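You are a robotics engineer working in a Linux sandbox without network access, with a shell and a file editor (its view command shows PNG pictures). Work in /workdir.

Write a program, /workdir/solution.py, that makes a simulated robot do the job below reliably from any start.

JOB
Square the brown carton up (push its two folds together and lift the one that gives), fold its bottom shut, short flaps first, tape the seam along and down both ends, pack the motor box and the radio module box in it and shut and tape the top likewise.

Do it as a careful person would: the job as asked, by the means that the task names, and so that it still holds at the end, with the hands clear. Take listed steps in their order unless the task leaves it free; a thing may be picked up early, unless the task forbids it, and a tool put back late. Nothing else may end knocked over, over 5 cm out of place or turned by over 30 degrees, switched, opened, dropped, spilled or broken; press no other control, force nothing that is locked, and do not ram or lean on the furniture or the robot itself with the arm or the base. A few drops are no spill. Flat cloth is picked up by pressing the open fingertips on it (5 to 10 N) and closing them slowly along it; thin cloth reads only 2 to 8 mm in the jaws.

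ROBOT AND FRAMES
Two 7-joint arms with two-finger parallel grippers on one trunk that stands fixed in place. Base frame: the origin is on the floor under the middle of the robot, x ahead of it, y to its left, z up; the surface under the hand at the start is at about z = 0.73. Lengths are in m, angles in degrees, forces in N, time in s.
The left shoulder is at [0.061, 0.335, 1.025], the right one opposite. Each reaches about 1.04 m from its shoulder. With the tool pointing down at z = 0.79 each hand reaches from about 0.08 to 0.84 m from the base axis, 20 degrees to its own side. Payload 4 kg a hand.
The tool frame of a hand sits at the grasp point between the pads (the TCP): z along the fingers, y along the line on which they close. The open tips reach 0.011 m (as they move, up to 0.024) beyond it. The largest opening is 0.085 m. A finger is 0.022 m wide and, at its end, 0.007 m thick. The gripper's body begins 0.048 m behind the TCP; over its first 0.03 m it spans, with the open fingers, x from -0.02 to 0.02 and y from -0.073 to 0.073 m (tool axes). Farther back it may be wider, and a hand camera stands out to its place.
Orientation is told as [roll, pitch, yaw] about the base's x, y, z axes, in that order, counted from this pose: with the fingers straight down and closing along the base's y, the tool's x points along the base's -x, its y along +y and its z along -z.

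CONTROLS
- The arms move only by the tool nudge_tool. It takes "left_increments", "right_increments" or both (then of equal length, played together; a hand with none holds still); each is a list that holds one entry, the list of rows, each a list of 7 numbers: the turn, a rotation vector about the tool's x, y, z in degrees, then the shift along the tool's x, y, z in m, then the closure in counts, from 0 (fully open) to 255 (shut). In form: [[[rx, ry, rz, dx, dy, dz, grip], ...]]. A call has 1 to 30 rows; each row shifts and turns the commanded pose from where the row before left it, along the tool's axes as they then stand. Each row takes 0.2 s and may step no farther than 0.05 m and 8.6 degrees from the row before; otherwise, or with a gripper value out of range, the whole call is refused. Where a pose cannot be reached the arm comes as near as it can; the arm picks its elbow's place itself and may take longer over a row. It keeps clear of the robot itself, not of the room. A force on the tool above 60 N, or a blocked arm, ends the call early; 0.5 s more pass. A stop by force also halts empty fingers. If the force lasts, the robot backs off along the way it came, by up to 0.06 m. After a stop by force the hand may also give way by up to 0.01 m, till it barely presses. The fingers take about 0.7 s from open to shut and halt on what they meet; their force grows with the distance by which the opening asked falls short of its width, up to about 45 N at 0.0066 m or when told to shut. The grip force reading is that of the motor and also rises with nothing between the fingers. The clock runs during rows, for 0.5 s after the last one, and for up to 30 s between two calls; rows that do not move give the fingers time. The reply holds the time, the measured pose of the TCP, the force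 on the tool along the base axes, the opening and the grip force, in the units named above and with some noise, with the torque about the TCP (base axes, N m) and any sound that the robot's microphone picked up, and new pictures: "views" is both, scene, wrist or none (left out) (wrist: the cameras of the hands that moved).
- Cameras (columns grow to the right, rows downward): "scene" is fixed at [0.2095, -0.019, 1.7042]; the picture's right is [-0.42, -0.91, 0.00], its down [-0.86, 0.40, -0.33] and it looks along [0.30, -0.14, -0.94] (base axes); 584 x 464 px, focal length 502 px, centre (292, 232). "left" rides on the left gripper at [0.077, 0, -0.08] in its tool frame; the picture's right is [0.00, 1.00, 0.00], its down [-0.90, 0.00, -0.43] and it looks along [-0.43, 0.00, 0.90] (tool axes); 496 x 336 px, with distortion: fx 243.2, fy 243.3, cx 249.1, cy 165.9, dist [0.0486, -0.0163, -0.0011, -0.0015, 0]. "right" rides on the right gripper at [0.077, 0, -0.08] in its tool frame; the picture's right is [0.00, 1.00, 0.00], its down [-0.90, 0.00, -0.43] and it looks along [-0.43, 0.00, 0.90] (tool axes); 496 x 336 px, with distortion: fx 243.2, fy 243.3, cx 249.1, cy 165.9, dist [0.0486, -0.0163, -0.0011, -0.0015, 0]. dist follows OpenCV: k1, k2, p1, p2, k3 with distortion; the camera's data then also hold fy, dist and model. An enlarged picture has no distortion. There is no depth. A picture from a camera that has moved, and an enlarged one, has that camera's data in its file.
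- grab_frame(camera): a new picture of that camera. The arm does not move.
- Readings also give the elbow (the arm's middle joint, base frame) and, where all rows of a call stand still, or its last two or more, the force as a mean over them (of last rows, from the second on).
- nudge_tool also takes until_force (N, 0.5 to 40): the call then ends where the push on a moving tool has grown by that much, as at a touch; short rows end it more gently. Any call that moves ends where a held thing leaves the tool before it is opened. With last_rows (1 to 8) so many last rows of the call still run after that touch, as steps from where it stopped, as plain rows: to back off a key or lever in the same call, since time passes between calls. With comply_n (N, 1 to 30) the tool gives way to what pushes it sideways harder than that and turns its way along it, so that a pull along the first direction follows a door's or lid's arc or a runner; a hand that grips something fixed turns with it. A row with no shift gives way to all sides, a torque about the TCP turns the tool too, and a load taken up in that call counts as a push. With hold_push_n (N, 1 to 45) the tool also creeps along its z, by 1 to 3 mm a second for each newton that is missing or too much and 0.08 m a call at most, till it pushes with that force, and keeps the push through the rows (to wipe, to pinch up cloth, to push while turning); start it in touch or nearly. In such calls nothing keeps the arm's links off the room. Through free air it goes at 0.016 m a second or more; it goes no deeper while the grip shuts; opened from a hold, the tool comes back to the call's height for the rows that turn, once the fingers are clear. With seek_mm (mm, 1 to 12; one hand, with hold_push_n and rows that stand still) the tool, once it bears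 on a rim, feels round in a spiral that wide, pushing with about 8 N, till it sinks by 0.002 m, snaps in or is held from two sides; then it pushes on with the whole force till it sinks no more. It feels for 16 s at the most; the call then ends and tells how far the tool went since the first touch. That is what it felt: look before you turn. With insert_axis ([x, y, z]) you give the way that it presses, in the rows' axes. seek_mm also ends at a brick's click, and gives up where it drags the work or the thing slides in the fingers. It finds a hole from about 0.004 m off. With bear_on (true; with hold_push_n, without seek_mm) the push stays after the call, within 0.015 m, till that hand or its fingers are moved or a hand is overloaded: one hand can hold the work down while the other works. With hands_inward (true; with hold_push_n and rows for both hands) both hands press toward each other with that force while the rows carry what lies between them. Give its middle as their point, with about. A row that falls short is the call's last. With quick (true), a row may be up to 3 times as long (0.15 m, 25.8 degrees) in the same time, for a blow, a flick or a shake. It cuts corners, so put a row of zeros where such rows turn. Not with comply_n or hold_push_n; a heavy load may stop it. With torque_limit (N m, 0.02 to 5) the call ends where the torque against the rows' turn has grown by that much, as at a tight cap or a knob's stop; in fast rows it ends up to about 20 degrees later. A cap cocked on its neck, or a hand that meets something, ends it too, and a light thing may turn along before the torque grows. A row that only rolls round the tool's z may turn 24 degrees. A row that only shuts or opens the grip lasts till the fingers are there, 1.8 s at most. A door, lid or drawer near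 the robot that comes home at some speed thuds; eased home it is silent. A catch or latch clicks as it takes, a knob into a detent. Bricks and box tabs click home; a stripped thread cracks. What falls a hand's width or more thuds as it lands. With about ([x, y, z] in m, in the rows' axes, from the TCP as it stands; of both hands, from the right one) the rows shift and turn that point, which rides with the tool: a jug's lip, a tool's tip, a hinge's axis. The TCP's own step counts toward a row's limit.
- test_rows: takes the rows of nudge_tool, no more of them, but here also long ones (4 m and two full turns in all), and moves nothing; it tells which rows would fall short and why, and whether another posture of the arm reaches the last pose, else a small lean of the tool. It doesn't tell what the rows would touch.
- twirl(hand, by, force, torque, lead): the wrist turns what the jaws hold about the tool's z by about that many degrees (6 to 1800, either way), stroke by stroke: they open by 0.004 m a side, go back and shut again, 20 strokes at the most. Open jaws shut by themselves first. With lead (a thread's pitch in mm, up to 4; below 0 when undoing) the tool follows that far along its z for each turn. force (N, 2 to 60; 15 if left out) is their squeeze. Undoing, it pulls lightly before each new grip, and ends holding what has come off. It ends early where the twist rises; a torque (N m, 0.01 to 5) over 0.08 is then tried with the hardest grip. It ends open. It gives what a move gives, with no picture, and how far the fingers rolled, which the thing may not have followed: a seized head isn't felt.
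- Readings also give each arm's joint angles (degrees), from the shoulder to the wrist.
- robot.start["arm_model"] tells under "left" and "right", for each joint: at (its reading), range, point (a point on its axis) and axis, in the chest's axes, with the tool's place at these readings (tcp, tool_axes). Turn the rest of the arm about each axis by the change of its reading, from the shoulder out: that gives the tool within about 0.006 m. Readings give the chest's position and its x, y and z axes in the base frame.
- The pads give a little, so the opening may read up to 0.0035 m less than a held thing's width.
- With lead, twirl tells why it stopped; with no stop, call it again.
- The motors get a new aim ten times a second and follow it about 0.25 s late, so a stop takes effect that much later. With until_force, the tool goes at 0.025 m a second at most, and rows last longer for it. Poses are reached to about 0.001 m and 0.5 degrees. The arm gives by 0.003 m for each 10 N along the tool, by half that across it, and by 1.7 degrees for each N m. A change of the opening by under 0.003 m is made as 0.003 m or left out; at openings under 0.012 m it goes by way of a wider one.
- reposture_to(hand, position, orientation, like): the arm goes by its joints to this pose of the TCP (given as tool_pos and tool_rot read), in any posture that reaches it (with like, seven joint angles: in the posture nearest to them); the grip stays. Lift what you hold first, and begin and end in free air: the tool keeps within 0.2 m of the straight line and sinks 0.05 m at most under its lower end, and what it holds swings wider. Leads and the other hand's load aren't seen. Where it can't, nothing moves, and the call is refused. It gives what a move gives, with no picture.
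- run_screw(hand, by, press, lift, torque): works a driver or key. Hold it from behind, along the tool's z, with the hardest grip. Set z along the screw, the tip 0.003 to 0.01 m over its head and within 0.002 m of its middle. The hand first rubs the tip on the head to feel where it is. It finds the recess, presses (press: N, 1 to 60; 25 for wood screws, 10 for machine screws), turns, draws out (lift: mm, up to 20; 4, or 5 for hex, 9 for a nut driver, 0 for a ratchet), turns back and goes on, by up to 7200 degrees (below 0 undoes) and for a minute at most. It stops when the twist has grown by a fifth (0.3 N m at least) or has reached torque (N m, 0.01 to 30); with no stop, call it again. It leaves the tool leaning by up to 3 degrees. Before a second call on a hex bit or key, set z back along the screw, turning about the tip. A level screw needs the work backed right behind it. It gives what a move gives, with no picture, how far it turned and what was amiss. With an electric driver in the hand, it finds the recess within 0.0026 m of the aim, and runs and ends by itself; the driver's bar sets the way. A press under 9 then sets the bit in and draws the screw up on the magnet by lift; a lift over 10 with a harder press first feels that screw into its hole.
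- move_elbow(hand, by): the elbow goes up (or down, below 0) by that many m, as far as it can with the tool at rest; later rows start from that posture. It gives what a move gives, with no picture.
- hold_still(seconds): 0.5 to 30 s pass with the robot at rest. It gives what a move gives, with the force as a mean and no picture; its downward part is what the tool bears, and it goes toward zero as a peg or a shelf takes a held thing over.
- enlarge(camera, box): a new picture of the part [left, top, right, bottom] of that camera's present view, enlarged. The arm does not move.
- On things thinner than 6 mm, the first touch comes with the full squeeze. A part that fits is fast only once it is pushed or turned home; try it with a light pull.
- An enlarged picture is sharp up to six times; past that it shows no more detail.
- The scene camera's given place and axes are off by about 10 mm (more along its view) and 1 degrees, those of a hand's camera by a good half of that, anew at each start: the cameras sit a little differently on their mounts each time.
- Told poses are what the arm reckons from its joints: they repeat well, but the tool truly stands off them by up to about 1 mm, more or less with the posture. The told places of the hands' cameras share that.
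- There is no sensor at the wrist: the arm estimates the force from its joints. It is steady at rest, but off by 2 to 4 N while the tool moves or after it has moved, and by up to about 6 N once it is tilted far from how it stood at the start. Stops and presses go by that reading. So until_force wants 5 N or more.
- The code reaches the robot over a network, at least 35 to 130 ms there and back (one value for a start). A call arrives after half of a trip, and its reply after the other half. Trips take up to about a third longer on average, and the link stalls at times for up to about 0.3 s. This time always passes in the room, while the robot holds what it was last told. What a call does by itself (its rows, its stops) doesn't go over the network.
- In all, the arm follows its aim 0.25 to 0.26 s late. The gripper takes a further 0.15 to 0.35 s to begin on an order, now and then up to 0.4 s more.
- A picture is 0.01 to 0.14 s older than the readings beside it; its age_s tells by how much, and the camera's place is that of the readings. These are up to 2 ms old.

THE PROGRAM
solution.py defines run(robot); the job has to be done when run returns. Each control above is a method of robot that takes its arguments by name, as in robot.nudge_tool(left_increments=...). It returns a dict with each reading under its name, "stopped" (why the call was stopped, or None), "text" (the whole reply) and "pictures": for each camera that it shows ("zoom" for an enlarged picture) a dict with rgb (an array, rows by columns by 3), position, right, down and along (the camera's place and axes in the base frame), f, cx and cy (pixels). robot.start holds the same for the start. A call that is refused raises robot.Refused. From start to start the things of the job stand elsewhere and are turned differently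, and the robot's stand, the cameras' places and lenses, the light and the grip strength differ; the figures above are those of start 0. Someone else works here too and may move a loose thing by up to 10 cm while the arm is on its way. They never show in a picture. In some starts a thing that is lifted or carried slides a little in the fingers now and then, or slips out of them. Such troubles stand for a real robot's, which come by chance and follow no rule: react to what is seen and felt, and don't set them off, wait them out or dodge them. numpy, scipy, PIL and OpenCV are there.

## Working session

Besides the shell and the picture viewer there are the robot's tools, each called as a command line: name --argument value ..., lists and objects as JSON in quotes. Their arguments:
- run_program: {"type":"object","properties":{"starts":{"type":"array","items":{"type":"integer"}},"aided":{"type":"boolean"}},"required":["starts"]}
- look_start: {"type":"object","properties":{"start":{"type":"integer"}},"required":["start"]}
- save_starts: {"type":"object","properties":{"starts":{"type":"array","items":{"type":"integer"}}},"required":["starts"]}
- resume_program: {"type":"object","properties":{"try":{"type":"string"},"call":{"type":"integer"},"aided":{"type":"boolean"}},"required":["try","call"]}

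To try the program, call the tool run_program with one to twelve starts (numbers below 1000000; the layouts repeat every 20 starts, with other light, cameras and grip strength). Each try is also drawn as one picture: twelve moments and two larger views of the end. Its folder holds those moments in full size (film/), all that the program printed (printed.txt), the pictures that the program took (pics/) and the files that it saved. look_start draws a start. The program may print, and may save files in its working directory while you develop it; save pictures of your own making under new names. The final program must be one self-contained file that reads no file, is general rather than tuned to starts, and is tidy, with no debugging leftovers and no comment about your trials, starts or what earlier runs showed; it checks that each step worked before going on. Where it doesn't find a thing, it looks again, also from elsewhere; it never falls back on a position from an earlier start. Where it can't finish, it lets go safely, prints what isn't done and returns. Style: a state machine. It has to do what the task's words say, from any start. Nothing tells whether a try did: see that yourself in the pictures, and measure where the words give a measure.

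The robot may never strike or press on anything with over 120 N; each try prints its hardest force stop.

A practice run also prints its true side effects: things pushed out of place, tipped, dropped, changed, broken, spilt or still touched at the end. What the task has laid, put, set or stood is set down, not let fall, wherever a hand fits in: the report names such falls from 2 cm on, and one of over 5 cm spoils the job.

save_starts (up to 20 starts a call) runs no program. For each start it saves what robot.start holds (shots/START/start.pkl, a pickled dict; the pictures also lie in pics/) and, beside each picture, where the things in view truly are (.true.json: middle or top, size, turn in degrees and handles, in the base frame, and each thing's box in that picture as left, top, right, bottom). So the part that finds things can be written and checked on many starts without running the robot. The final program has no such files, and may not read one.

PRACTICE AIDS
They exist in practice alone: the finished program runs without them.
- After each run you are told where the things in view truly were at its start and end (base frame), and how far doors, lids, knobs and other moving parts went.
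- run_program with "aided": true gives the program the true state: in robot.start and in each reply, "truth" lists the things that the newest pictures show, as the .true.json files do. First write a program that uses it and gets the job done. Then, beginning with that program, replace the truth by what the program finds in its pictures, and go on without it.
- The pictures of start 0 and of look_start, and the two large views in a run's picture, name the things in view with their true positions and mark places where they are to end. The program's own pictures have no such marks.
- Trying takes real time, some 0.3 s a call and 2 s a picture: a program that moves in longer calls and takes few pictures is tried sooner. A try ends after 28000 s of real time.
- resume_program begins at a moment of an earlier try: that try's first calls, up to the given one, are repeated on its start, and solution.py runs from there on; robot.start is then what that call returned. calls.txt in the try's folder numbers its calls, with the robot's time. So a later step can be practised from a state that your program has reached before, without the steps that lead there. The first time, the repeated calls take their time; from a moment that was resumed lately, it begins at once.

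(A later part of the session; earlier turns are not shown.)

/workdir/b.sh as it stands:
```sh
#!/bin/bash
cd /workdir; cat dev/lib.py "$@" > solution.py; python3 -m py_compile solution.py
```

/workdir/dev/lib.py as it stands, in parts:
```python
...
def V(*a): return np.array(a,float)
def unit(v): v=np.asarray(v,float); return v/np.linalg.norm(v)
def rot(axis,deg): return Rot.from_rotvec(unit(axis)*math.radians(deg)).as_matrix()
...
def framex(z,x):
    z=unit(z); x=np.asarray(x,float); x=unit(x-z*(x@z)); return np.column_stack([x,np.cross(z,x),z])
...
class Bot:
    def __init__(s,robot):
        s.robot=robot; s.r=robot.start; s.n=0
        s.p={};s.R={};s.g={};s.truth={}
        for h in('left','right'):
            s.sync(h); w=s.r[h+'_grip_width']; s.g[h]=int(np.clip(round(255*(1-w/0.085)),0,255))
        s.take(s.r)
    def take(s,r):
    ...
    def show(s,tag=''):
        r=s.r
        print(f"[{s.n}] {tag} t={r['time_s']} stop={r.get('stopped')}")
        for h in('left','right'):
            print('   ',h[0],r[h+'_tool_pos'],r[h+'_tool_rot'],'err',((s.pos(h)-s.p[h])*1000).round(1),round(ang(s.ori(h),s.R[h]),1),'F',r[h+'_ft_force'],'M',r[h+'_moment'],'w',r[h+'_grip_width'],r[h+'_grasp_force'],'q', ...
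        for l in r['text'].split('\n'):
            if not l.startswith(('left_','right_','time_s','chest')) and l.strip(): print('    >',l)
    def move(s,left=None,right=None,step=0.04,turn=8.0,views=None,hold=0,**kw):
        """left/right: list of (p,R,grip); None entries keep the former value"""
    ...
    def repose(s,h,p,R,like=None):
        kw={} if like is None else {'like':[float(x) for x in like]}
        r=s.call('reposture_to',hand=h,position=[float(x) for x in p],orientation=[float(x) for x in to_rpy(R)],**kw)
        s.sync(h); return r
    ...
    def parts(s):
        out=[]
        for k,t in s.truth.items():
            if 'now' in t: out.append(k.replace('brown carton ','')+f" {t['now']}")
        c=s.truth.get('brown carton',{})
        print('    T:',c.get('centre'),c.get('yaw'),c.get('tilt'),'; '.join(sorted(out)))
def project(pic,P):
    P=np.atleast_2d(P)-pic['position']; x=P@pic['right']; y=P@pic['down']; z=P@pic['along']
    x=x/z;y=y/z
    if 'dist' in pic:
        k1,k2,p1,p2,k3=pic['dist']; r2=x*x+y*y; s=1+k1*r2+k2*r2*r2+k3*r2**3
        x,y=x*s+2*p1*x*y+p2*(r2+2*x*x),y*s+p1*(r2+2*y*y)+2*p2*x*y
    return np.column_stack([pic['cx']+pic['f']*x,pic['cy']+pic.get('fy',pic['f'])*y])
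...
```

View /workdir/view/m.png

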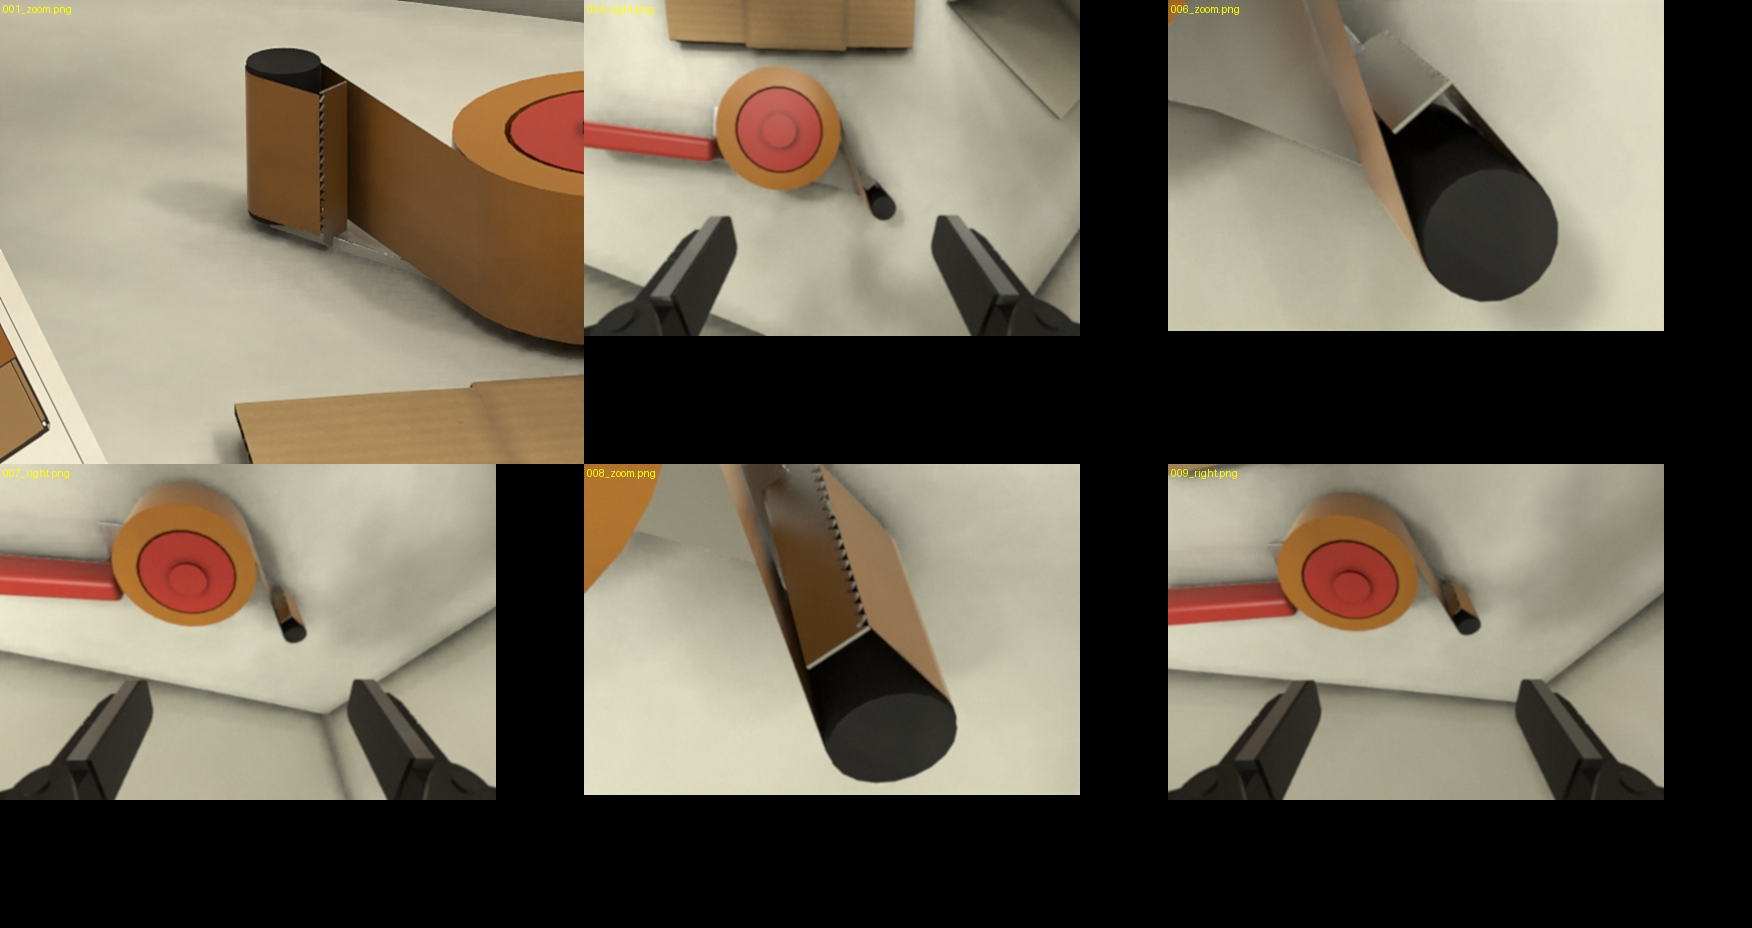

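```bash
cd /workdir; cat > tools.py <<'EOF'
import sys, json, pickle
sys.path.insert(0,'/workdir/dev')
from lib import *
from PIL import Image
def load(png):
    d=json.load(open(png[:-4]+'.json'))
    for k in('position','right','down','along'): d[k]=np.array(d[k])
    d['rgb']=np.array(Image.open(png).convert('RGB')); return d
def rectify(pic,o,ex,ey,xr,yr,res,grid=0.01):
    xs=np.arange(xr[0],xr[1],res); ys=np.arange(yr[1],yr[0],-res)
    P=o+xs[None,:,None]*ex+ys[:,None,None]*ey
    uv=project(pic,P.reshape(-1,3)).reshape(len(ys),len(xs),2).astype(np.float32)
    im=cv2.remap(pic['rgb'],uv[...,0]-0.5,uv[...,1]-0.5,cv2.INTER_CUBIC)
    if grid:
        ov=im.copy()
        for x in np.arange(math.ceil(xr[0]/grid),xr[1]/grid)*grid:
            u=int(round((x-xr[0])/res)); cv2.line(ov,(u,0),(u,len(ys)),(0,255,255),1); cv2.putText(im,str(int(round(x*1000))),(u+1,10),0,0.33,(0,0,255))
        for y in np.arange(math.ceil(yr[0]/grid),yr[1]/grid)*grid:
            v=int(round((yr[1]-y)/res)); cv2.line(ov,(0,v),(len(xs),v),(0,255,255),1); cv2.putText(im,str(int(round(y*1000))),(0,v-1),0,0.33,(0,0,255))
        im=(0.75*im+0.25*ov).astype(np.uint8)
    return im
def save(im,f='view/m.png'): Image.fromarray(im).save(f)
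EOF
python3 -c "
from tools import *
p=load('runs/003_start7/pics/002_right.png')
Rg=rot(Z,-7); c=V(0.518,-0.494,0.786)
a=rectify(p,c,Rg[:,0],Rg[:,1],(-0.17,0.17),(-0.08,0.08),0.0002)
p=load('runs/004_start3/pics/004_right.png')
Rg=rot(Z,22); c=V(0.479,-0.52,0.786)
b=rectify(p,c,Rg[:,0],Rg[:,1],(-0.17,0.17),(-0.08,0.08),0.0002)
save(np.vstack([a,b]))
o=[]
for f in ['006_zoom','008_zoom']:
    p=load('runs/004_start3/pics/%s.png'%f)
    o.append(rectify(p,c,Rg[:,0],Rg[:,1],(0.11,0.17),(-0.075,-0.015),0.0001,0.005))
save(np.hstack(o),'view/n.png')
"
for s in $(seq 0 19); do python3 -c "
import pickle
s=pickle.load(open('shots/$s/start.pkl','rb'))
print($s,s['left_tool_pos'],s['left_tool_rot'],[int(q) for q in s['left_joint angles']],s['right_tool_pos'],s['right_tool_rot'],[int(q) for q in s['right_joint angles']],s['chest position'],s['pictures']['scene']['position'],s['pictures']['scene']['f'])"; done
```

```text
0 [0.4473, 0.1052, 1.0444] [0.0, 0.0, 0.0] [8, 22, -32, 81, 12, 78, 139] [0.4592, -0.2908, 1.0319] [0.0, 0.0, 0.0] [-43, 38, -85, 91, 38, 86, 135] [-0.0, -0.0001, 1.0248] [ 0.2095 -0.019   1.7042] 501.9
1 [0.4467, 0.1087, 1.0384] [0.0, 0.0, 0.0] [9, 22, -29, 83, 10, 77, 140] [0.4991, -0.3354, 0.9836] [0.1, -0.1, 0.0] [35, 27, 55, 93, -23, 71, -156] [0.0, -0.0001, 1.0248] [0.1873 0.6386 1.1868] 637.4
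2 [0.5403, 0.0552, 1.0608] [-0.1, 0.0, 0.1] [16, 37, -30, 54, 17, 91, 139] [0.4662, -0.358, 1.0419] [0.0, -0.1, 0.0] [45, 25, 73, 92, -24, 80, -149] [-0.0001, 0.0001, 1.0247] [0.3025 0.0525 1.7088] 416.4
3 [0.5383, 0.0739, 1.0439] [0.0, 0.0, 0.1] [14, 35, -28, 60, 16, 87, 141] [0.4471, -0.4618, 1.0464] [0.0, 0.0, 0.1] [20, 18, 53, 91, -14, 78, -144] [-0.0001, -0.0001, 1.0248] [0.2035 0.5631 1.2308] 637.4
4 [0.5251, 0.1383, 1.0163] [0.1, 0.0, -0.1] [0, 33, -39, 74, 20, 79, 141] [0.502, -0.3749, 0.9804] [0.0, 0.1, 0.1] [29, 27, 52, 93, -23, 71, -151] [-0.0, 0.0001, 1.0248] [ 0.1385 -0.0132  1.701 ] 508.6
5 [0.5466, 0.2297, 0.9803] [-0.1, -0.1, 0.1] [-16, 37, -51, 79, 29, 76, 144] [0.4287, -0.1671, 1.072] [0.1, -0.1, 0.0] [-10, 18, -46, 86, 13, 81, 143] [0.0001, -0.0001, 1.0249] [-0.1153  0.4556  1.2389] 637.4
6 [0.4916, 0.2314, 1.0216] [0.0, 0.0, 0.0] [-22, 29, -55, 85, 24, 77, 145] [0.506, -0.1989, 0.9648] [0.0, 0.0, -0.1] [-14, 33, -49, 88, 26, 70, 140] [0.0, 0.0, 1.0248] [-0.0576  0.666   1.0452] 637.4
7 [0.5078, 0.1946, 1.0145] [0.1, 0.1, 0.0] [-6, 27, -36, 81, 16, 75, 148] [0.4866, -0.2423, 1.0509] [0.0, 0.0, 0.0] [-30, 34, -73, 82, 32, 86, 138] [0.0002, -0.0001, 1.0249] [ 0.1108 -0.0045  1.6829] 503.8
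8 [0.4533, -0.0751, 1.0727] [0.0, 0.1, 0.1] [47, 36, 3, 49, -2, 93, 135] [0.4566, -0.5279, 1.0494] [-0.1, 0.0, 0.1] [0, 20, 37, 84, -12, 79, -140] [-0.0001, 0.0001, 1.0245] [0.2091 0.5692 1.0245] 517.6
9 [0.5075, 0.3681, 1.0396] [-0.1, -0.1, 0.0] [20, 21, 37, 84, -13, 78, -162] [0.4503, -0.0936, 1.047] [0.0, 0.0, 0.1] [15, 22, -22, 80, 8, 79, 141] [-0.0, 0.0001, 1.0247] [0.1068 0.7685 1.1228] 637.4
10 [0.5146, 0.1754, 0.9953] [0.0, 0.0, 0.1] [-3, 30, -35, 81, 17, 73, 146] [0.5272, -0.3398, 1.0062] [0.0, -0.1, 0.1] [-38, 39, -68, 82, 36, 82, 150] [-0.0001, -0.0001, 1.0249] [0.0889 0.6853 1.0642] 637.4
11 [0.456, 0.0637, 1.0019] [0.0, -0.1, 0.1] [20, 26, -20, 82, 9, 72, 138] [0.5259, -0.3417, 1.0036] [0.1, -0.1, 0.0] [-39, 39, -68, 83, 36, 81, 150] [-0.0001, -0.0002, 1.0247] [0.0734 0.5602 1.0235] 637.4
12 [0.5063, 0.1978, 1.0318] [0.1, 0.0, 0.0] [-18, 34, -61, 79, 30, 83, 137] [0.4188, -0.1905, 1.0709] [0.1, -0.1, 0.0] [-22, 18, -59, 88, 16, 81, 141] [0.0001, -0.0001, 1.0247] [0.2358 0.706  1.1895] 617.7
13 [0.4909, 0.2324, 0.9822] [-0.1, 0.0, 0.0] [-15, 26, -41, 91, 18, 69, 150] [0.5069, -0.1951, 1.0016] [0.0, 0.0, 0.0] [-13, 32, -50, 83, 25, 76, 141] [-0.0, -0.0, 1.0248] [0.3059 0.0222 1.7266] 429.1
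14 [0.5486, 0.3036, 0.9847] [0.0, 0.0, 0.1] [-31, 43, -67, 80, 39, 81, 144] [0.439, -0.1365, 1.0564] [0.1, 0.0, 0.1] [-1, 20, -40, 84, 13, 79, 140] [-0.0, 0.0001, 1.0247] [0.1753 0.1745 1.6624] 486.9
15 [0.5069, 0.1959, 1.005] [0.0, 0.0, 0.0] [-6, 27, -35, 83, 16, 74, 149] [0.4663, -0.2799, 1.0274] [0.0, -0.1, 0.0] [-40, 38, -83, 90, 38, 85, 135] [-0.0, 0.0, 1.0249] [0.1494 0.6613 1.096 ] 637.4
16 [0.4844, 0.3717, 1.0011] [0.1, 0.0, -0.1] [41, 32, 75, 94, -32, 78, -141] [0.5364, -0.0854, 0.9887] [0.0, -0.1, 0.0] [10, 37, -32, 70, 19, 77, 138] [0.0001, -0.0, 1.0248] [0.1296 0.7705 1.2052] 637.4
17 [0.5331, 0.1072, 1.0169] [0.0, 0.0, 0.1] [7, 34, -33, 69, 18, 80, 141] [0.464, -0.2832, 1.0445] [0.0, 0.0, 0.0] [-41, 36, -83, 89, 36, 86, 137] [0.0001, -0.0001, 1.025] [0.1974 0.6125 1.1832] 637.4
18 [0.3727, -0.0519, 1.0629] [-0.1, -0.1, 0.0] [54, 25, 5, 70, -2, 84, 131] [0.4121, -0.5976, 1.0411] [0.0, 0.0, 0.0] [-25, 19, 17, 84, -5, 76, -137] [-0.0001, 0.0, 1.0248] [ 0.0183 -0.1046  2.0298] 637.4
19 [0.5292, 0.1234, 0.9707] [0.0, 0.0, 0.1] [6, 34, -30, 77, 17, 72, 142] [0.4839, -0.339, 0.9897] [0.0, -0.1, 0.1] [39, 26, 60, 96, -23, 71, -154] [0.0, -0.0001, 1.0248] [-0.1319  1.2611  1.3433] 637.4
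```

View /workdir/view/m.png

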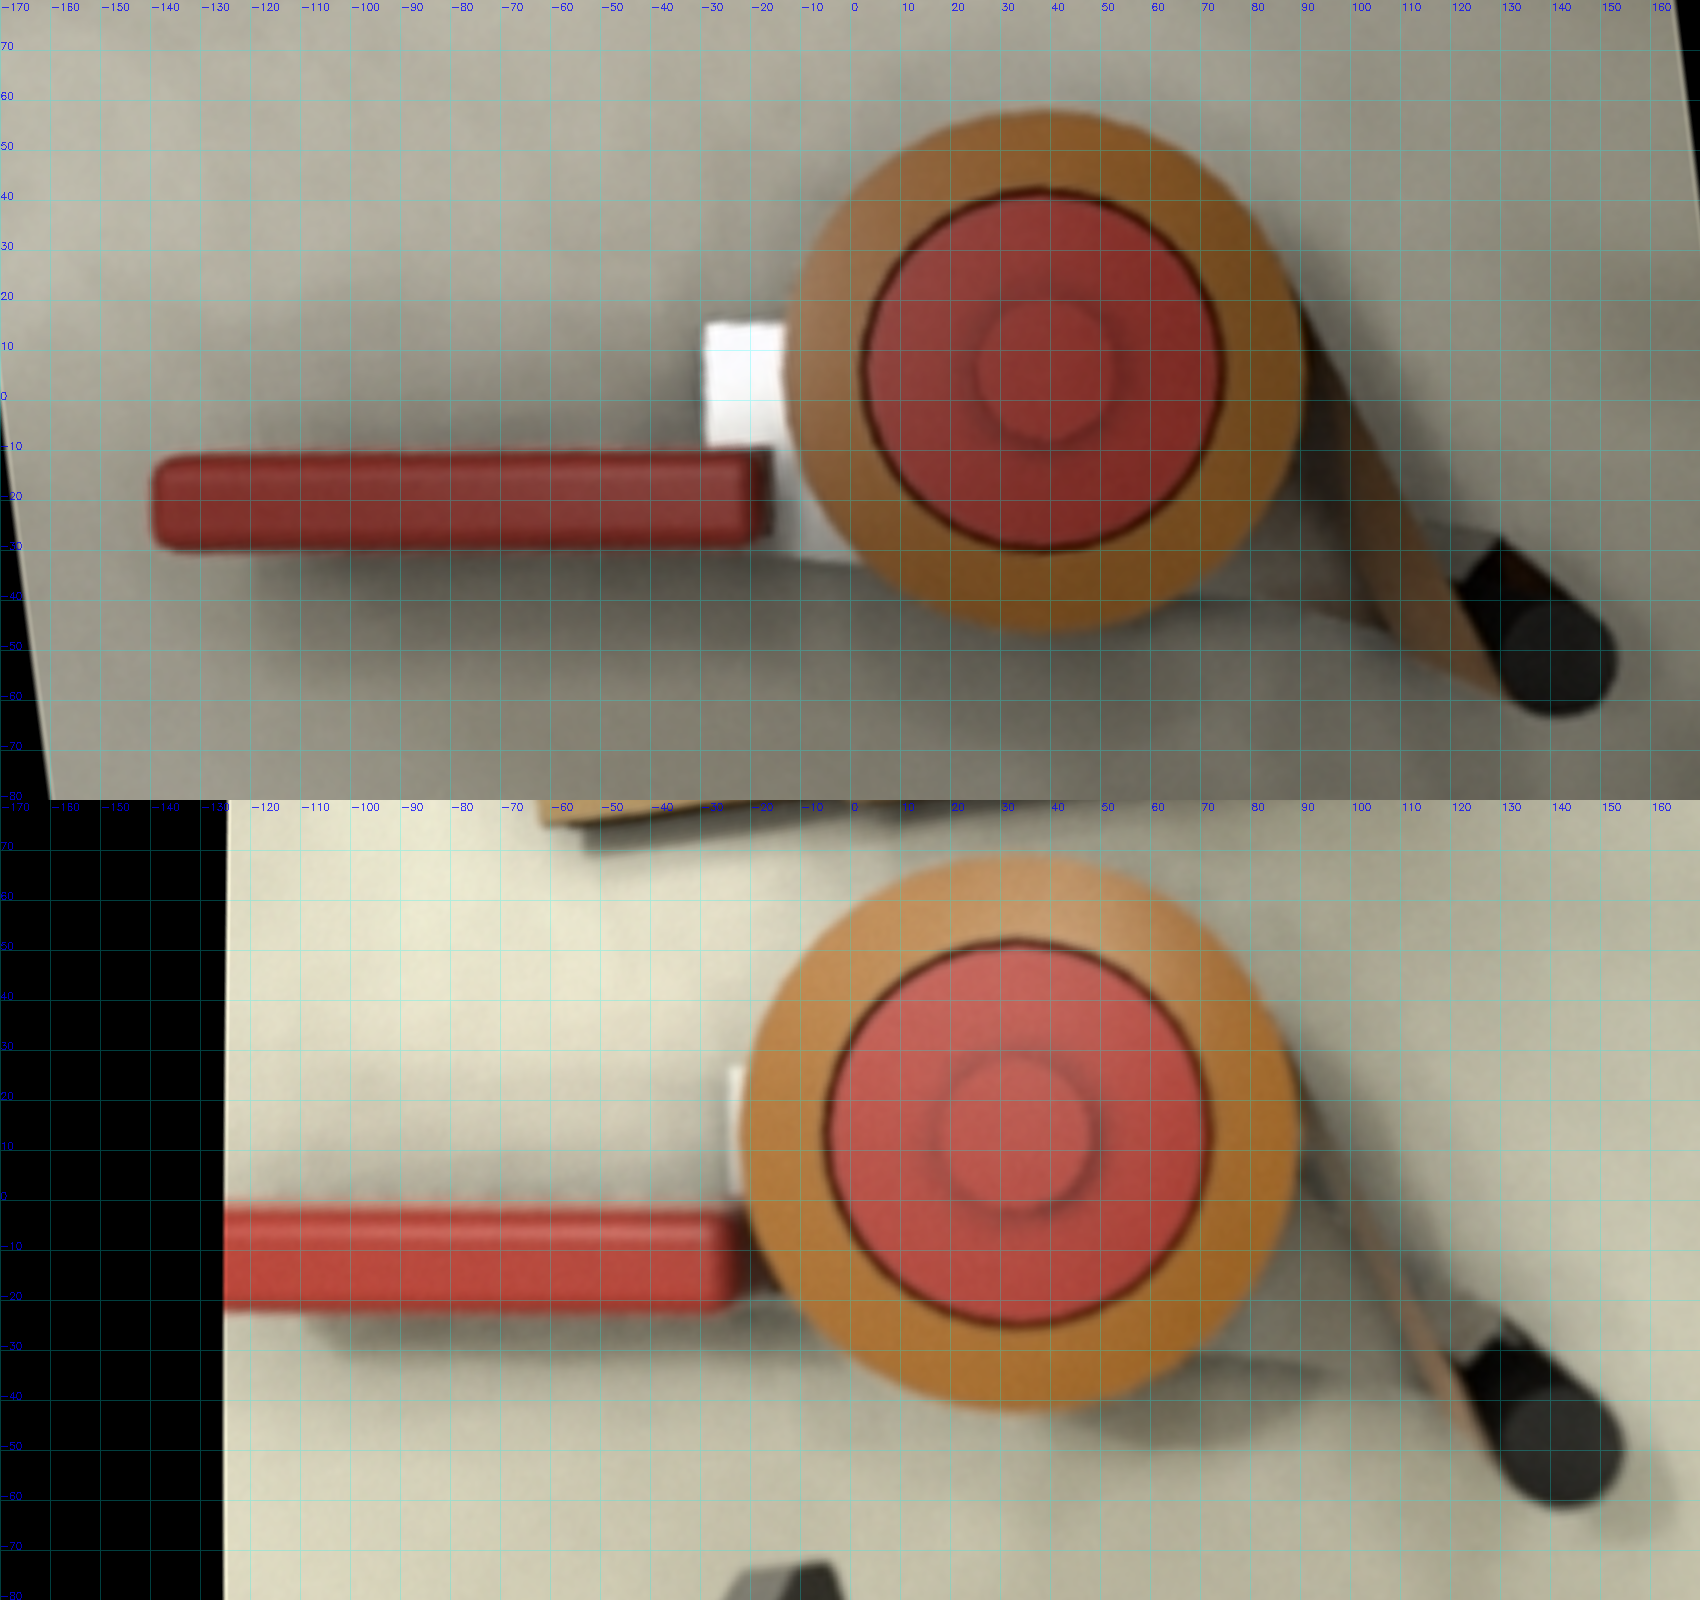

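View /workdir/view/n.png

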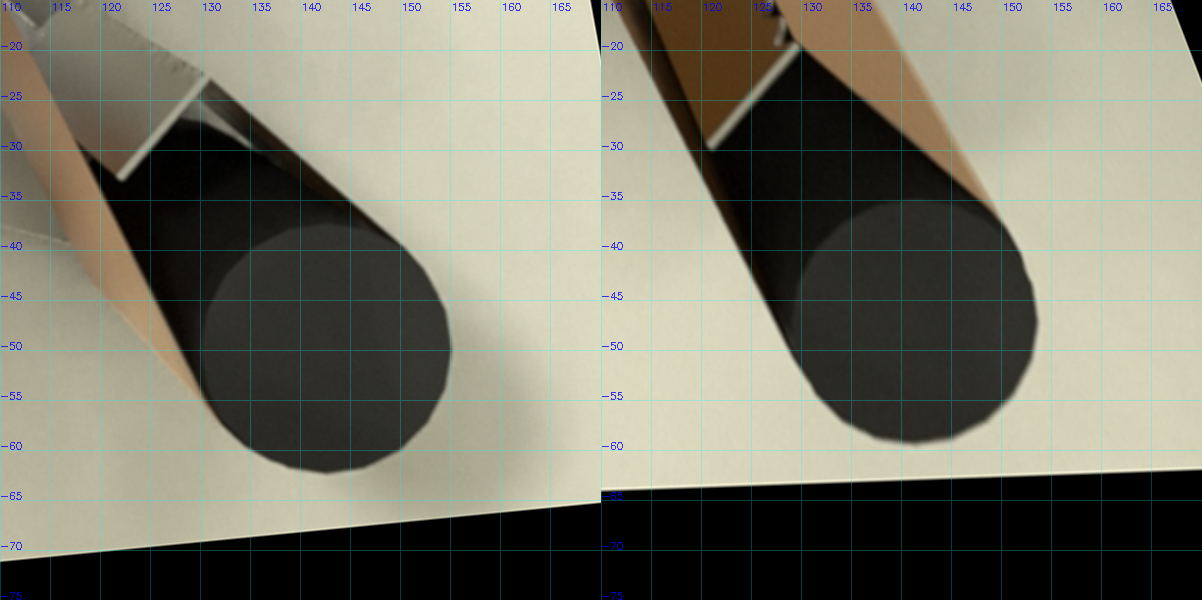

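```bash
cd /workdir; cat >> dev/lib.py <<'EOF'
def axrot(a,t):
    c,s=math.cos(t),math.sin(t); x,y,z=a; C=1-c
    return np.array([[c+x*x*C,x*y*C-z*s,x*z*C+y*s],[y*x*C+z*s,c+y*y*C,y*z*C-x*s],[z*x*C-y*s,z*y*C+x*s,c+z*z*C]])
def logR(R):
    v=np.array([R[2,1]-R[1,2],R[0,2]-R[2,0],R[1,0]-R[0,1]])/2; s=np.linalg.norm(v); c=(np.trace(R)-1)/2
    if s<1e-6: return v if c>0 else Rot.from_matrix(R).as_rotvec()
    return v*math.atan2(s,c)/s
class Kin:
    def __init__(s,start,h):
        m=start['arm_model'][h]; o=np.array(start['chest position']); s.h=h
        s.at=np.radians(m['at']); s.lo,s.hi=np.radians(m['range']).T
        s.pt=np.array(m['point'])+o; s.ax=np.array([unit(a) for a in m['axis']])
        s.tcp=np.array(m['tcp'])+o; U,_,W=np.linalg.svd(np.array(m['tool_axes']).T); s.Rt=U@W
    def fk(s,q):
        R=np.eye(3);t=np.zeros(3);P=np.empty((7,3));A=np.empty((7,3))
        for i in range(7):
            P[i]=R@s.pt[i]+t; A[i]=R@s.ax[i]
            Q=axrot(A[i],q[i]-s.at[i]); R=Q@R; t=Q@(t-P[i])+P[i]
        return R@s.tcp+t,R@s.Rt,P,A
    def ik(s,p,R,q,elbow=None,it=40,wrap=False):
        q=np.array(q,float)
        for k in range(it):
            x,Q,P,A=s.fk(q); e=np.r_[p-x,0.3*logR(R@Q.T)]
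            J=np.vstack([np.cross(A,x-P).T,0.3*A.T])
            Ji=J.T@np.linalg.inv(J@J.T+1e-4*np.eye(6)); d=Ji@e
            if elbow is not None:
                Je=np.zeros((3,7)); Je[:,:3]=np.cross(A[:3],P[3]-P[:3]).T
                n=np.linalg.svd(J)[2][-1]; g=Je@n
                d=d+n*np.clip(g@(elbow-P[3])/(g@g+1e-3),-0.3,0.3)*0.7
            m=np.abs(d).max()
            q=q+d*min(1,0.4/max(m,1e-9))
            if wrap: q[::2]=(q[::2]+math.pi)%(2*math.pi)-math.pi; q[1::2]=np.clip(q[1::2],s.lo[1::2],s.hi[1::2])
            else: q=np.clip(q,s.lo,s.hi)
            if m<1e-3: break
        x,Q,P,A=s.fk(q)
        return q,np.linalg.norm(p-x)+0.3*np.linalg.norm(logR(R@Q.T)),P
    def solve(s,p,R,out=0.1):
        sg=1 if s.h=='left' else -1
        w=p-0.31*R[:,2]; sh=s.pt[1]; az=math.atan2(w[1]-sh[1],w[0]-sh[0])
        el=(sh+w)/2+V(0,sg*out,0.35)
        best=None
        for q5,q6 in((0,1.2),(1.5,1.2),(-1.5,1.2),(3,1.2)):
            q,e,P=s.ik(p,R,[-sg*az,0.4,0,1.5,q5,q6,0],el,wrap=True)
            if q[5]<0 and abs(q[4])>math.pi/2 or q[5]>0 and abs(q[4])>2.2:
                q=q.copy(); q[5]*=-1; q[[4,6]]=(q[[4,6]]+2*math.pi)%(2*math.pi)-math.pi
            if best is None or e<best[1]: best=(q,e,P)
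            if e<1e-3: break
        return best
def goto(b,h,p,R,out=0.1):
    q,e,P=b.kin[h].solve(p,R,out)
    return b.repose(h,p,R,np.clip(np.degrees(q),-174,174))
EOF
sed -i 's/        s.take(s.r)$/        s.take(s.r); s.kin={h:Kin(robot.start,h) for h in("left","right")} if "arm_model" in robot.start else None/' dev/lib.py
cat > dev/e2.py <<'EOF'
def run(robot):
    b=Bot(robot)
    t=b.truth['brown carton']; c=V(*t['centre']); c[2]=0.73; u=rot(Z,t['yaw'])@X; v=np.cross(Z,u)
    Lf=c-0.1*u; Rf=c+0.24*u
    RL=framex(-Z,-u); RR=framex(-Z,u)
    goto(b,'left',Lf-0.03*u+0.2*Z,RL); b.show()
    goto(b,'right',Rf+0.03*u+0.2*Z,RR); b.show()
    G=110; tip=0.021
    b.move(left=(Lf-0.025*u+0.04*Z,RL,G),right=(Rf+0.025*u+0.04*Z,RR,G),views='both'); b.show()
    for h in('left','right'):
        b.move(**{h:(b.p[h]-0.03*Z,)},step=0.003,until_force=6); b.show('touch')
        b.move(**{h:(b.p[h]+0.003*Z,)}); b.show()
    zt=b.p['right'][2]
    for k in range(5):
        b.move(left=(b.p['left']+0.003*u,),right=(b.p['right']-0.003*u,),hold=2,views='scene' if k>2 else None); b.show('in'); b.parts()
    for k in range(3):
        b.move(right=(b.p['right']-0.002*u+0.004*Z,),hold=2,views='both'); b.show('up'); b.parts()
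EOF
./b.sh dev/e2.py
```

```text
(no output)
```

run_program --starts '[0]' --aided true

```text
start 0: the program ran to its end; ended at 45 s after 15 calls; force stops 0; side effects: carton is still touched; carton right is still touched; carton left is still touched; picture: runs/005_start0/film.png
truly, at the start (base frame, m): brown carton middle [0.425, -0.204, 0.732], turned -88.0 degrees; motor box middle [0.496, 0.079, 0.75], turned 68.0 degrees; brown carton inside top [0.383, -0.205, 0.803], turned -88.0 degrees; radio module box middle [0.693, 0.027, 0.746], turned 99.0 degrees; brown carton back wall middle [0.429, -0.344, 0.741], turned to 178.0 degrees (shut 90.0, open 0.0); brown carton back top flap middle [0.513, -0.342, 0.741], turned to 0.0 degrees (shut 90.0, open 0.0); brown carton front top flap middle [0.509, -0.202, 0.732], turned to 0.0 degrees (shut 90.0, open 0.0); brown carton back bottom flap middle [0.345, -0.346, 0.741], turned to 0.0 degrees (shut 90.0, open 0.0); brown carton left wall middle [0.424, -0.174, 0.738], turned to 2.0 degrees (shut 90.0, open 0.0); brown carton left top flap middle [0.504, -0.172, 0.738], turned to 0.0 degrees (shut 90.0, open 0.0); folded orange t-shirt middle [0.49, 0.268, 0.761], turned -89.0 degrees; brown carton front bottom flap middle [0.341, -0.206, 0.732], turned to 0.0 degrees (shut 90.0, open 0.0); brown carton left bottom flap middle [0.345, -0.176, 0.738], turned to 0.0 degrees (shut 90.0, open 0.0); carton leaflet middle [0.827, -0.284, 0.863], turned -94.0 degrees; red tape gun middle [0.511, -0.629, 0.759], turned 0.0 degrees
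truly, at the end (base frame, m): brown carton middle [0.425, -0.202, 0.736], turned -88.0 degrees; motor box middle [0.496, 0.079, 0.75], turned 68.0 degrees; brown carton inside top [0.383, -0.2, 0.807], turned -88.0 degrees; radio module box middle [0.693, 0.027, 0.746], turned 99.0 degrees; brown carton left wall middle [0.424, -0.171, 0.741], turned to 2.0 degrees (shut 90.0, open 0.0); brown carton right wall middle [0.43, -0.371, 0.744], turned to 2.0 degrees (shut 90.0, open 0.0); brown carton back wall middle [0.429, -0.341, 0.75], turned to 178.0 degrees (shut 90.0, open 0.0); brown carton left top flap middle [0.504, -0.169, 0.741], turned to 0.0 degrees (shut 90.0, open 0.0); brown carton right top flap middle [0.51, -0.369, 0.744], turned to -0.0 degrees (shut 90.0, open 0.0); brown carton left bottom flap middle [0.344, -0.174, 0.741], turned to 0.0 degrees (shut 90.0, open 0.0); brown carton right bottom flap middle [0.35, -0.374, 0.744], turned to -0.0 degrees (shut 90.0, open 0.0); brown carton back top flap middle [0.513, -0.338, 0.75], turned to 0.0 degrees (shut 90.0, open 0.0); brown carton front top flap middle [0.509, -0.199, 0.736], turned to 0.0 degrees (shut 90.0, open 0.0); brown carton front bottom flap middle [0.341, -0.204, 0.735], turned to 0.0 degrees (shut 90.0, open 0.0); brown carton back bottom flap middle [0.345, -0.343, 0.75], turned to 0.0 degrees (shut 90.0, open 0.0); red tape gun middle [0.511, -0.629, 0.759], turned 0.0 degrees
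truly, parts that move: brown carton back wall turns from 90 (shut) to 0 (open) degrees: 178 at the start, 178 to 178 on the way, 178 at the end; brown carton back top flap turns from 90 (shut) to 0 (open) degrees: 0 at the start, 0 to 0 on the way, 0 at the end; brown carton front top flap turns from 90 (shut) to 0 (open) degrees: 0 at the start, 0 to 0 on the way, 0 at the end; brown carton back bottom flap turns from 90 (shut) to 0 (open) degrees: 0 at the start, 0 to 0 on the way, 0 at the end; brown carton left wall turns from 90 (shut) to 0 (open) degrees: 2 at the start, 2 to 2 on the way, 2 at the end; brown carton left top flap turns from 90 (shut) to 0 (open) degrees: 0 at the start, 0 to 0 on the way, 0 at the end; brown carton front bottom flap turns from 90 (shut) to 0 (open) degrees: 0 at the start, 0 to 0 on the way, 0 at the end; brown carton left bottom flap turns from 90 (shut) to 0 (open) degrees: 0 at the start, 0 to 0 on the way, 0 at the end
 F [-0.3, -3.4, 0.8] M [0.09, -0.13, 0.13] w 0.0485 0.0 q [-33, 41, -21, 116, 31, 27, -99]
    > left joints allow a turn about the tool's z of: [360.0, -70.0]
    > right joints allow a turn about the tool's z of: [170.0, -310.0]
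    T: [0.425, -0.204, 0.732] -88.0 0 back bottom flap 0.0; back top flap 0.0; back wall 178.0; front bottom flap 0.0; front top flap 0.0; left bottom flap 0.0; left top flap 0.0; left wall 2.0; right bottom flap -0.0; right top flap -0.0; right wall 2.0
[13] up t=42.6 stop=None
    l [0.422, -0.0927, 0.7541] [0.1, 0.2, -88.2] err [0.3 1.5 0. ] 0.3 F [-0.5, 4.6, 2.6] M [0.11, 0.27, -0.12] w 0.0485 0.3 q [44, 52, -8, 82, 9, 46, -148]
    r [0.4337, -0.4542, 0.758] [0.0, 0.1, 91.8] err [-0.2 -2.3 -0.3] 0.3 F [0.5, -5.3, 0.0] M [0.02, -0.09, -0.01] w 0.0485 0.5 q [-33, 41, -22, 116, 31, 28, -99]
    > right joints allow a turn about the tool's z of: [170.0, -310.0]
    T: [0.425, -0.203, 0.733] -88.0 1 back bottom flap 0.0; back top flap 0.0; back wall 178.0; front bottom flap 0.0; front top flap 0.0; left bottom flap 0.0; left top flap 0.0; left wall 2.0; right bottom flap -0.0; right top flap -0.0; right wall 2.0
[14] up t=43.9 stop=None
    l [0.4221, -0.0918, 0.7541] [0.1, 0.3, -88.1] err [0.4 2.4 0. ] 0.3 F [-0.5, 6.2, 3.2] M [0.1, 0.31, -0.16] w 0.0485 0.3 q [44, 52, -8, 82, 9, 46, -148]
    r [0.434, -0.453, 0.762] [0.0, 0.3, 91.8] err [ 0.2 -3.1 -0.3] 0.4 F [0.6, -6.0, -0.9] M [-0.24, -0.07, 0.08] w 0.0485 0.2 q [-33, 40, -22, 116, 31, 28, -99]
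    > right joints allow a turn about the tool's z of: [170.0, -310.0]
    T: [0.425, -0.202, 0.734] -88.0 1 back bottom flap 0.0; back top flap 0.0; back wall 178.0; front bottom flap 0.0; front top flap 0.0; left bottom flap 0.0; left top flap 0.0; left wall 2.0; right bottom flap -0.0; right top flap -0.0; right wall 2.0
[15] up t=45.1 stop=None
    l [0.4222, -0.0909, 0.7542] [0.0, 0.4, -88.2] err [0.5 3.3 0.1] 0.5 F [-0.6, 7.2, 3.7] M [0.18, 0.27, -0.18] w 0.0485 1.2 q [44, 52, -8, 82, 9, 46, -148]
    r [0.4337, -0.4517, 0.7666] [0.0, 0.3, 91.7] err [-0.1 -3.8  0.3] 0.5 F [0.8, -8.1, -0.1] M [-0.19, 0.01, 0.06] w 0.0485 0.0 q [-33, 40, -22, 116, 30, 29, -99]
    > right joints allow a turn about the tool's z of: [170.0, -310.0]
    T: [0.425, -0.202, 0.736] -88.0 2 back bottom flap 0.0; back top flap 0.0; back wall 178.0; front bottom flap 0.0; front top flap 0.0; left bottom flap 0.0; left top flap 0.0; left wall 2.0; right bottom flap -0.0; right top flap -0.0; right wall 2.0
```

```bash
cd /workdir; grep -v "joints allow" runs/005_start0/printed.txt | cut -c1-200; cat runs/005_start0/calls.txt
```

```text
[1]  t=15.1 stop=None
    l [0.4203, -0.074, 0.9299] [-0.2, 0.1, -88.0] err [0. 0. 0.] 0.0 F [-0.2, 1.9, 0.4] M [-0.15, -0.19, 0.06] w 0.0851 0.1 q [41, 37, -11, 75, 7, 67, -145]
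    r [0.4591, -0.2909, 1.0319] [0.0, -0.1, 0.0] err [-0.1 -0.1  0. ] 0.1 F [-0.6, 0.4, 0.3] M [-0.11, -0.07, 0.03] w 0.0851 0.1 q [-43, 38, -85, 91, 38, 86, 135]
[2]  t=26.9 stop=None
    l [0.4204, -0.0739, 0.93] [-0.2, 0.1, -88.0] err [0.1 0.1 0.1] 0.0 F [0.3, 1.4, -0.1] M [-0.23, -0.03, 0.08] w 0.0851 0.1 q [41, 37, -11, 75, 7, 67, -145]
    r [0.4346, -0.4738, 0.9298] [0.1, -0.1, 92.0] err [0. 0. 0.] 0.0 F [-0.1, 0.7, -1.2] M [-0.07, 0.03, -0.02] w 0.0851 0.0 q [-47, 24, -36, 104, 17, 57, -83]
[3]  t=28.4 stop=None
    l [0.4214, -0.0797, 0.7705] [0.2, -0.1, -88.0] err [ 0.8 -0.6  0.5] 0.2 F [-0.4, 1.1, 1.4] M [-0.15, -0.03, -0.14] w 0.0485 0.1 q [43, 50, -9, 84, 10, 46, -148]
    r [0.4348, -0.4688, 0.7705] [0.1, -0.2, 92.0] err [0.6 0.  0.5] 0.2 F [-0.2, 0.2, 0.7] M [-0.07, -0.08, -0.01] w 0.0485 0.0 q [-38, 40, -25, 114, 31, 31, -96]
[4] touch t=31.1 stop=stopped in row 9 (left hand): the force on the tool changed by as much as was asked; the commanded pose now lies on the row's line, as far along as the tool got
    l [0.4212, -0.0792, 0.7511] [0.1, 0.0, -88.0] err [0. 0. 0.] 0.0 F [0.1, 1.0, 1.2] M [0.13, -0.15, -0.03] w 0.0485 0.0 q [43, 51, -8, 84, 10, 44, -148]
    r [0.4342, -0.4687, 0.77] [0.1, -0.1, 92.0] err [-0.   0.1  0. ] 0.1 F [-0.6, 0.6, 0.7] M [-0.08, -0.11, 0.04] w 0.0485 0.2 q [-37, 40, -24, 114, 31, 31, -96]
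    > stopped in row 9 (left hand): the force on the tool changed by as much as was asked; the commanded pose now lies on the row's line, as far along as the tool got
[5]  t=31.9 stop=None
    l [0.4212, -0.0799, 0.7543] [0.2, -0.1, -88.0] err [ 0.  -0.7  0.2] 0.1 F [-0.8, 0.2, 0.0] M [0.06, -0.24, 0.11] w 0.0485 0.0 q [43, 51, -8, 84, 10, 44, -148]
    r [0.4342, -0.4688, 0.77] [0.1, -0.1, 92.0] err [-0.  0.  0.] 0.1 F [-0.7, 0.4, 0.7] M [-0.05, -0.13, 0.03] w 0.0485 0.0 q [-37, 40, -24, 114, 31, 31, -96]
[6] touch t=34.3 stop=stopped in row 9 (right hand): the force on the tool changed by as much as was asked; the commanded pose now lies on the row's line, as far along as the tool got
    l [0.4212, -0.0798, 0.754] [0.2, -0.1, -88.0] err [ 0.  -0.6 -0.1] 0.1 F [-0.9, 0.4, -0.1] M [0.0, -0.27, 0.12] w 0.0485 0.1 q [43, 51, -8, 84, 10, 44, -148]
    r [0.4345, -0.4689, 0.7513] [0.0, -0.1, 92.0] err [0. 0. 0.] 0.0 F [-1.3, 0.3, 1.8] M [0.03, -0.14, 0.18] w 0.0485 0.3 q [-36, 42, -22, 115, 32, 28, -97]
    > stopped in row 9 (right hand): the force on the tool changed by as much as was asked; the commanded pose now lies on the row's line, as far along as the tool got
[7]  t=35.2 stop=None
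    l [0.4212, -0.0798, 0.754] [0.2, -0.1, -88.0] err [ 0.  -0.6 -0.1] 0.1 F [-1.0, 0.4, -0.1] M [-0.01, -0.28, 0.12] w 0.0485 0.1 q [43, 51, -8, 84, 10, 44, -148]
    r [0.434, -0.4687, 0.7538] [0.1, -0.1, 92.0] err [-0.5  0.2 -0.5] 0.1 F [-0.5, -0.2, 0.7] M [0.11, -0.06, 0.09] w 0.0485 0.0 q [-36, 42, -22, 115, 32, 28, -97]
[8] in t=36.4 stop=None
    l [0.4212, -0.0825, 0.7539] [0.2, -0.1, -88.0] err [-0.1 -0.3 -0.2] 0.1 F [-1.5, 0.7, 0.6] M [-0.19, -0.16, 0.0] w 0.0485 0.0 q [43, 51, -8, 84, 9, 44, -148]
    r [0.4347, -0.466, 0.7539] [0.1, -0.1, 92.0] err [ 0.3 -0.1 -0.4] 0.1 F [-0.8, -1.2, 0.2] M [0.21, -0.22, 0.13] w 0.0485 0.0 q [-35, 42, -22, 115, 32, 28, -98]
    T: [0.425, -0.204, 0.732] -88.0 0 back bottom flap 0.0; back top flap 0.0; back wall 178.0; front bottom flap 0.0; front top flap 0.0; left bottom flap 0.0; left top flap 0.0; left wall 2.0; right
[9] in t=37.6 stop=None
    l [0.4217, -0.0853, 0.7538] [0.2, -0.1, -88.0] err [ 0.3 -0.1 -0.3] 0.1 F [-1.4, 1.9, 0.3] M [-0.2, 0.0, 0.01] w 0.0485 0.0 q [44, 52, -8, 83, 9, 44, -148]
    r [0.4341, -0.463, 0.7539] [0.1, -0.1, 92.0] err [-0.2 -0.1 -0.4] 0.1 F [-0.2, -1.2, 0.4] M [0.2, -0.15, 0.23] w 0.0485 0.1 q [-35, 42, -22, 115, 32, 28, -98]
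    T: [0.425, -0.204, 0.732] -88.0 0 back bottom flap 0.0; back top flap 0.0; back wall 178.0; front bottom flap 0.0; front top flap 0.0; left bottom flap 0.0; left top flap 0.0; left wall 2.0; right
[10] in t=38.9 stop=None
    l [0.4213, -0.0888, 0.7539] [0.2, -0.1, -88.0] err [-0.2 -0.6 -0.2] 0.1 F [-0.2, 1.8, 0.6] M [-0.3, -0.01, -0.04] w 0.0485 0.1 q [44, 52, -8, 83, 9, 45, -148]
    r [0.4337, -0.4601, 0.7536] [0.1, -0.1, 92.0] err [-0.5 -0.2 -0.7] 0.1 F [0.3, -0.6, 1.3] M [0.14, -0.06, 0.24] w 0.0479 0.0 q [-34, 42, -22, 115, 32, 28, -98]
    T: [0.425, -0.204, 0.732] -88.0 0 back bottom flap 0.0; back top flap 0.0; back wall 178.0; front bottom flap 0.0; front top flap 0.0; left bottom flap 0.0; left top flap 0.0; left wall 2.0; right
[11] in t=40.1 stop=None
    l [0.4216, -0.0913, 0.7539] [0.2, -0.1, -88.0] err [-0.  -0.1 -0.2] 0.1 F [-0.3, 1.5, 0.7] M [-0.35, 0.03, -0.02] w 0.0485 0.0 q [44, 52, -8, 82, 9, 45, -148]
    r [0.4335, -0.457, 0.7535] [0.1, -0.1, 92.0] err [-0.6 -0.1 -0.8] 0.1 F [-0.6, -1.0, 1.7] M [0.21, -0.15, 0.24] w 0.0485 0.0 q [-34, 42, -22, 115, 32, 28, -99]
    T: [0.425, -0.204, 0.732] -88.0 0 back bottom flap 0.0; back top flap 0.0; back wall 178.0; front bottom flap 0.0; front top flap 0.0; left bottom flap 0.0; left top flap 0.0; left wall 2.0; right
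[12] in t=41.4 stop=None
    l [0.4222, -0.0938, 0.7541] [0.2, 0.0, -88.1] err [0.5 0.4 0. ] 0.1 F [0.1, 2.5, 1.6] M [0.17, 0.25, -0.03] w 0.0485 0.2 q [44, 52, -8, 82, 9, 46, -148]
    r [0.4339, -0.4553, 0.7537] [0.1, 0.0, 91.8] err [-0.1 -1.4 -0.6] 0.2 F [-0.3, -3.4, 0.8] M [0.09, -0.13, 0.13] w 0.0485 0.0 q [-33, 41, -21, 116, 31, 27, -99]
    T: [0.425, -0.204, 0.732] -88.0 0 back bottom flap 0.0; back top flap 0.0; back wall 178.0; front bottom flap 0.0; front top flap 0.0; left bottom flap 0.0; left top flap 0.0; left wall 2.0; right
[13] up t=42.6 stop=None
    l [0.422, -0.0927, 0.7541] [0.1, 0.2, -88.2] err [0.3 1.5 0. ] 0.3 F [-0.5, 4.6, 2.6] M [0.11, 0.27, -0.12] w 0.0485 0.3 q [44, 52, -8, 82, 9, 46, -148]
    r [0.4337, -0.4542, 0.758] [0.0, 0.1, 91.8] err [-0.2 -2.3 -0.3] 0.3 F [0.5, -5.3, 0.0] M [0.02, -0.09, -0.01] w 0.0485 0.5 q [-33, 41, -22, 116, 31, 28, -99]
    T: [0.425, -0.203, 0.733] -88.0 1 back bottom flap 0.0; back top flap 0.0; back wall 178.0; front bottom flap 0.0; front top flap 0.0; left bottom flap 0.0; left top flap 0.0; left wall 2.0; right
[14] up t=43.9 stop=None
    l [0.4221, -0.0918, 0.7541] [0.1, 0.3, -88.1] err [0.4 2.4 0. ] 0.3 F [-0.5, 6.2, 3.2] M [0.1, 0.31, -0.16] w 0.0485 0.3 q [44, 52, -8, 82, 9, 46, -148]
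    r [0.434, -0.453, 0.762] [0.0, 0.3, 91.8] err [ 0.2 -3.1 -0.3] 0.4 F [0.6, -6.0, -0.9] M [-0.24, -0.07, 0.08] w 0.0485 0.2 q [-33, 40, -22, 116, 31, 28, -99]
    T: [0.425, -0.202, 0.734] -88.0 1 back bottom flap 0.0; back top flap 0.0; back wall 178.0; front bottom flap 0.0; front top flap 0.0; left bottom flap 0.0; left top flap 0.0; left wall 2.0; right
[15] up t=45.1 stop=None
    l [0.4222, -0.0909, 0.7542] [0.0, 0.4, -88.2] err [0.5 3.3 0.1] 0.5 F [-0.6, 7.2, 3.7] M [0.18, 0.27, -0.18] w 0.0485 1.2 q [44, 52, -8, 82, 9, 46, -148]
    r [0.4337, -0.4517, 0.7666] [0.0, 0.3, 91.7] err [-0.1 -3.8  0.3] 0.5 F [0.8, -8.1, -0.1] M [-0.19, 0.01, 0.06] w 0.0485 0.0 q [-33, 40, -22, 116, 30, 29, -99]
    T: [0.425, -0.202, 0.736] -88.0 2 back bottom flap 0.0; back top flap 0.0; back wall 178.0; front bottom flap 0.0; front top flap 0.0; left bottom flap 0.0; left top flap 0.0; left wall 2.0; right
1 15.1 s reposture_to
2 26.9 s reposture_to
3 28.4 s nudge_tool
4 31.1 s nudge_tool
5 31.9 s nudge_tool
6 34.3 s nudge_tool
7 35.2 s nudge_tool
8 36.4 s nudge_tool
9 37.6 s nudge_tool
10 38.9 s nudge_tool
11 40.1 s nudge_tool
12 41.4 s nudge_tool
13 42.6 s nudge_tool
14 43.9 s nudge_tool
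15 45.1 s nudge_tool
```

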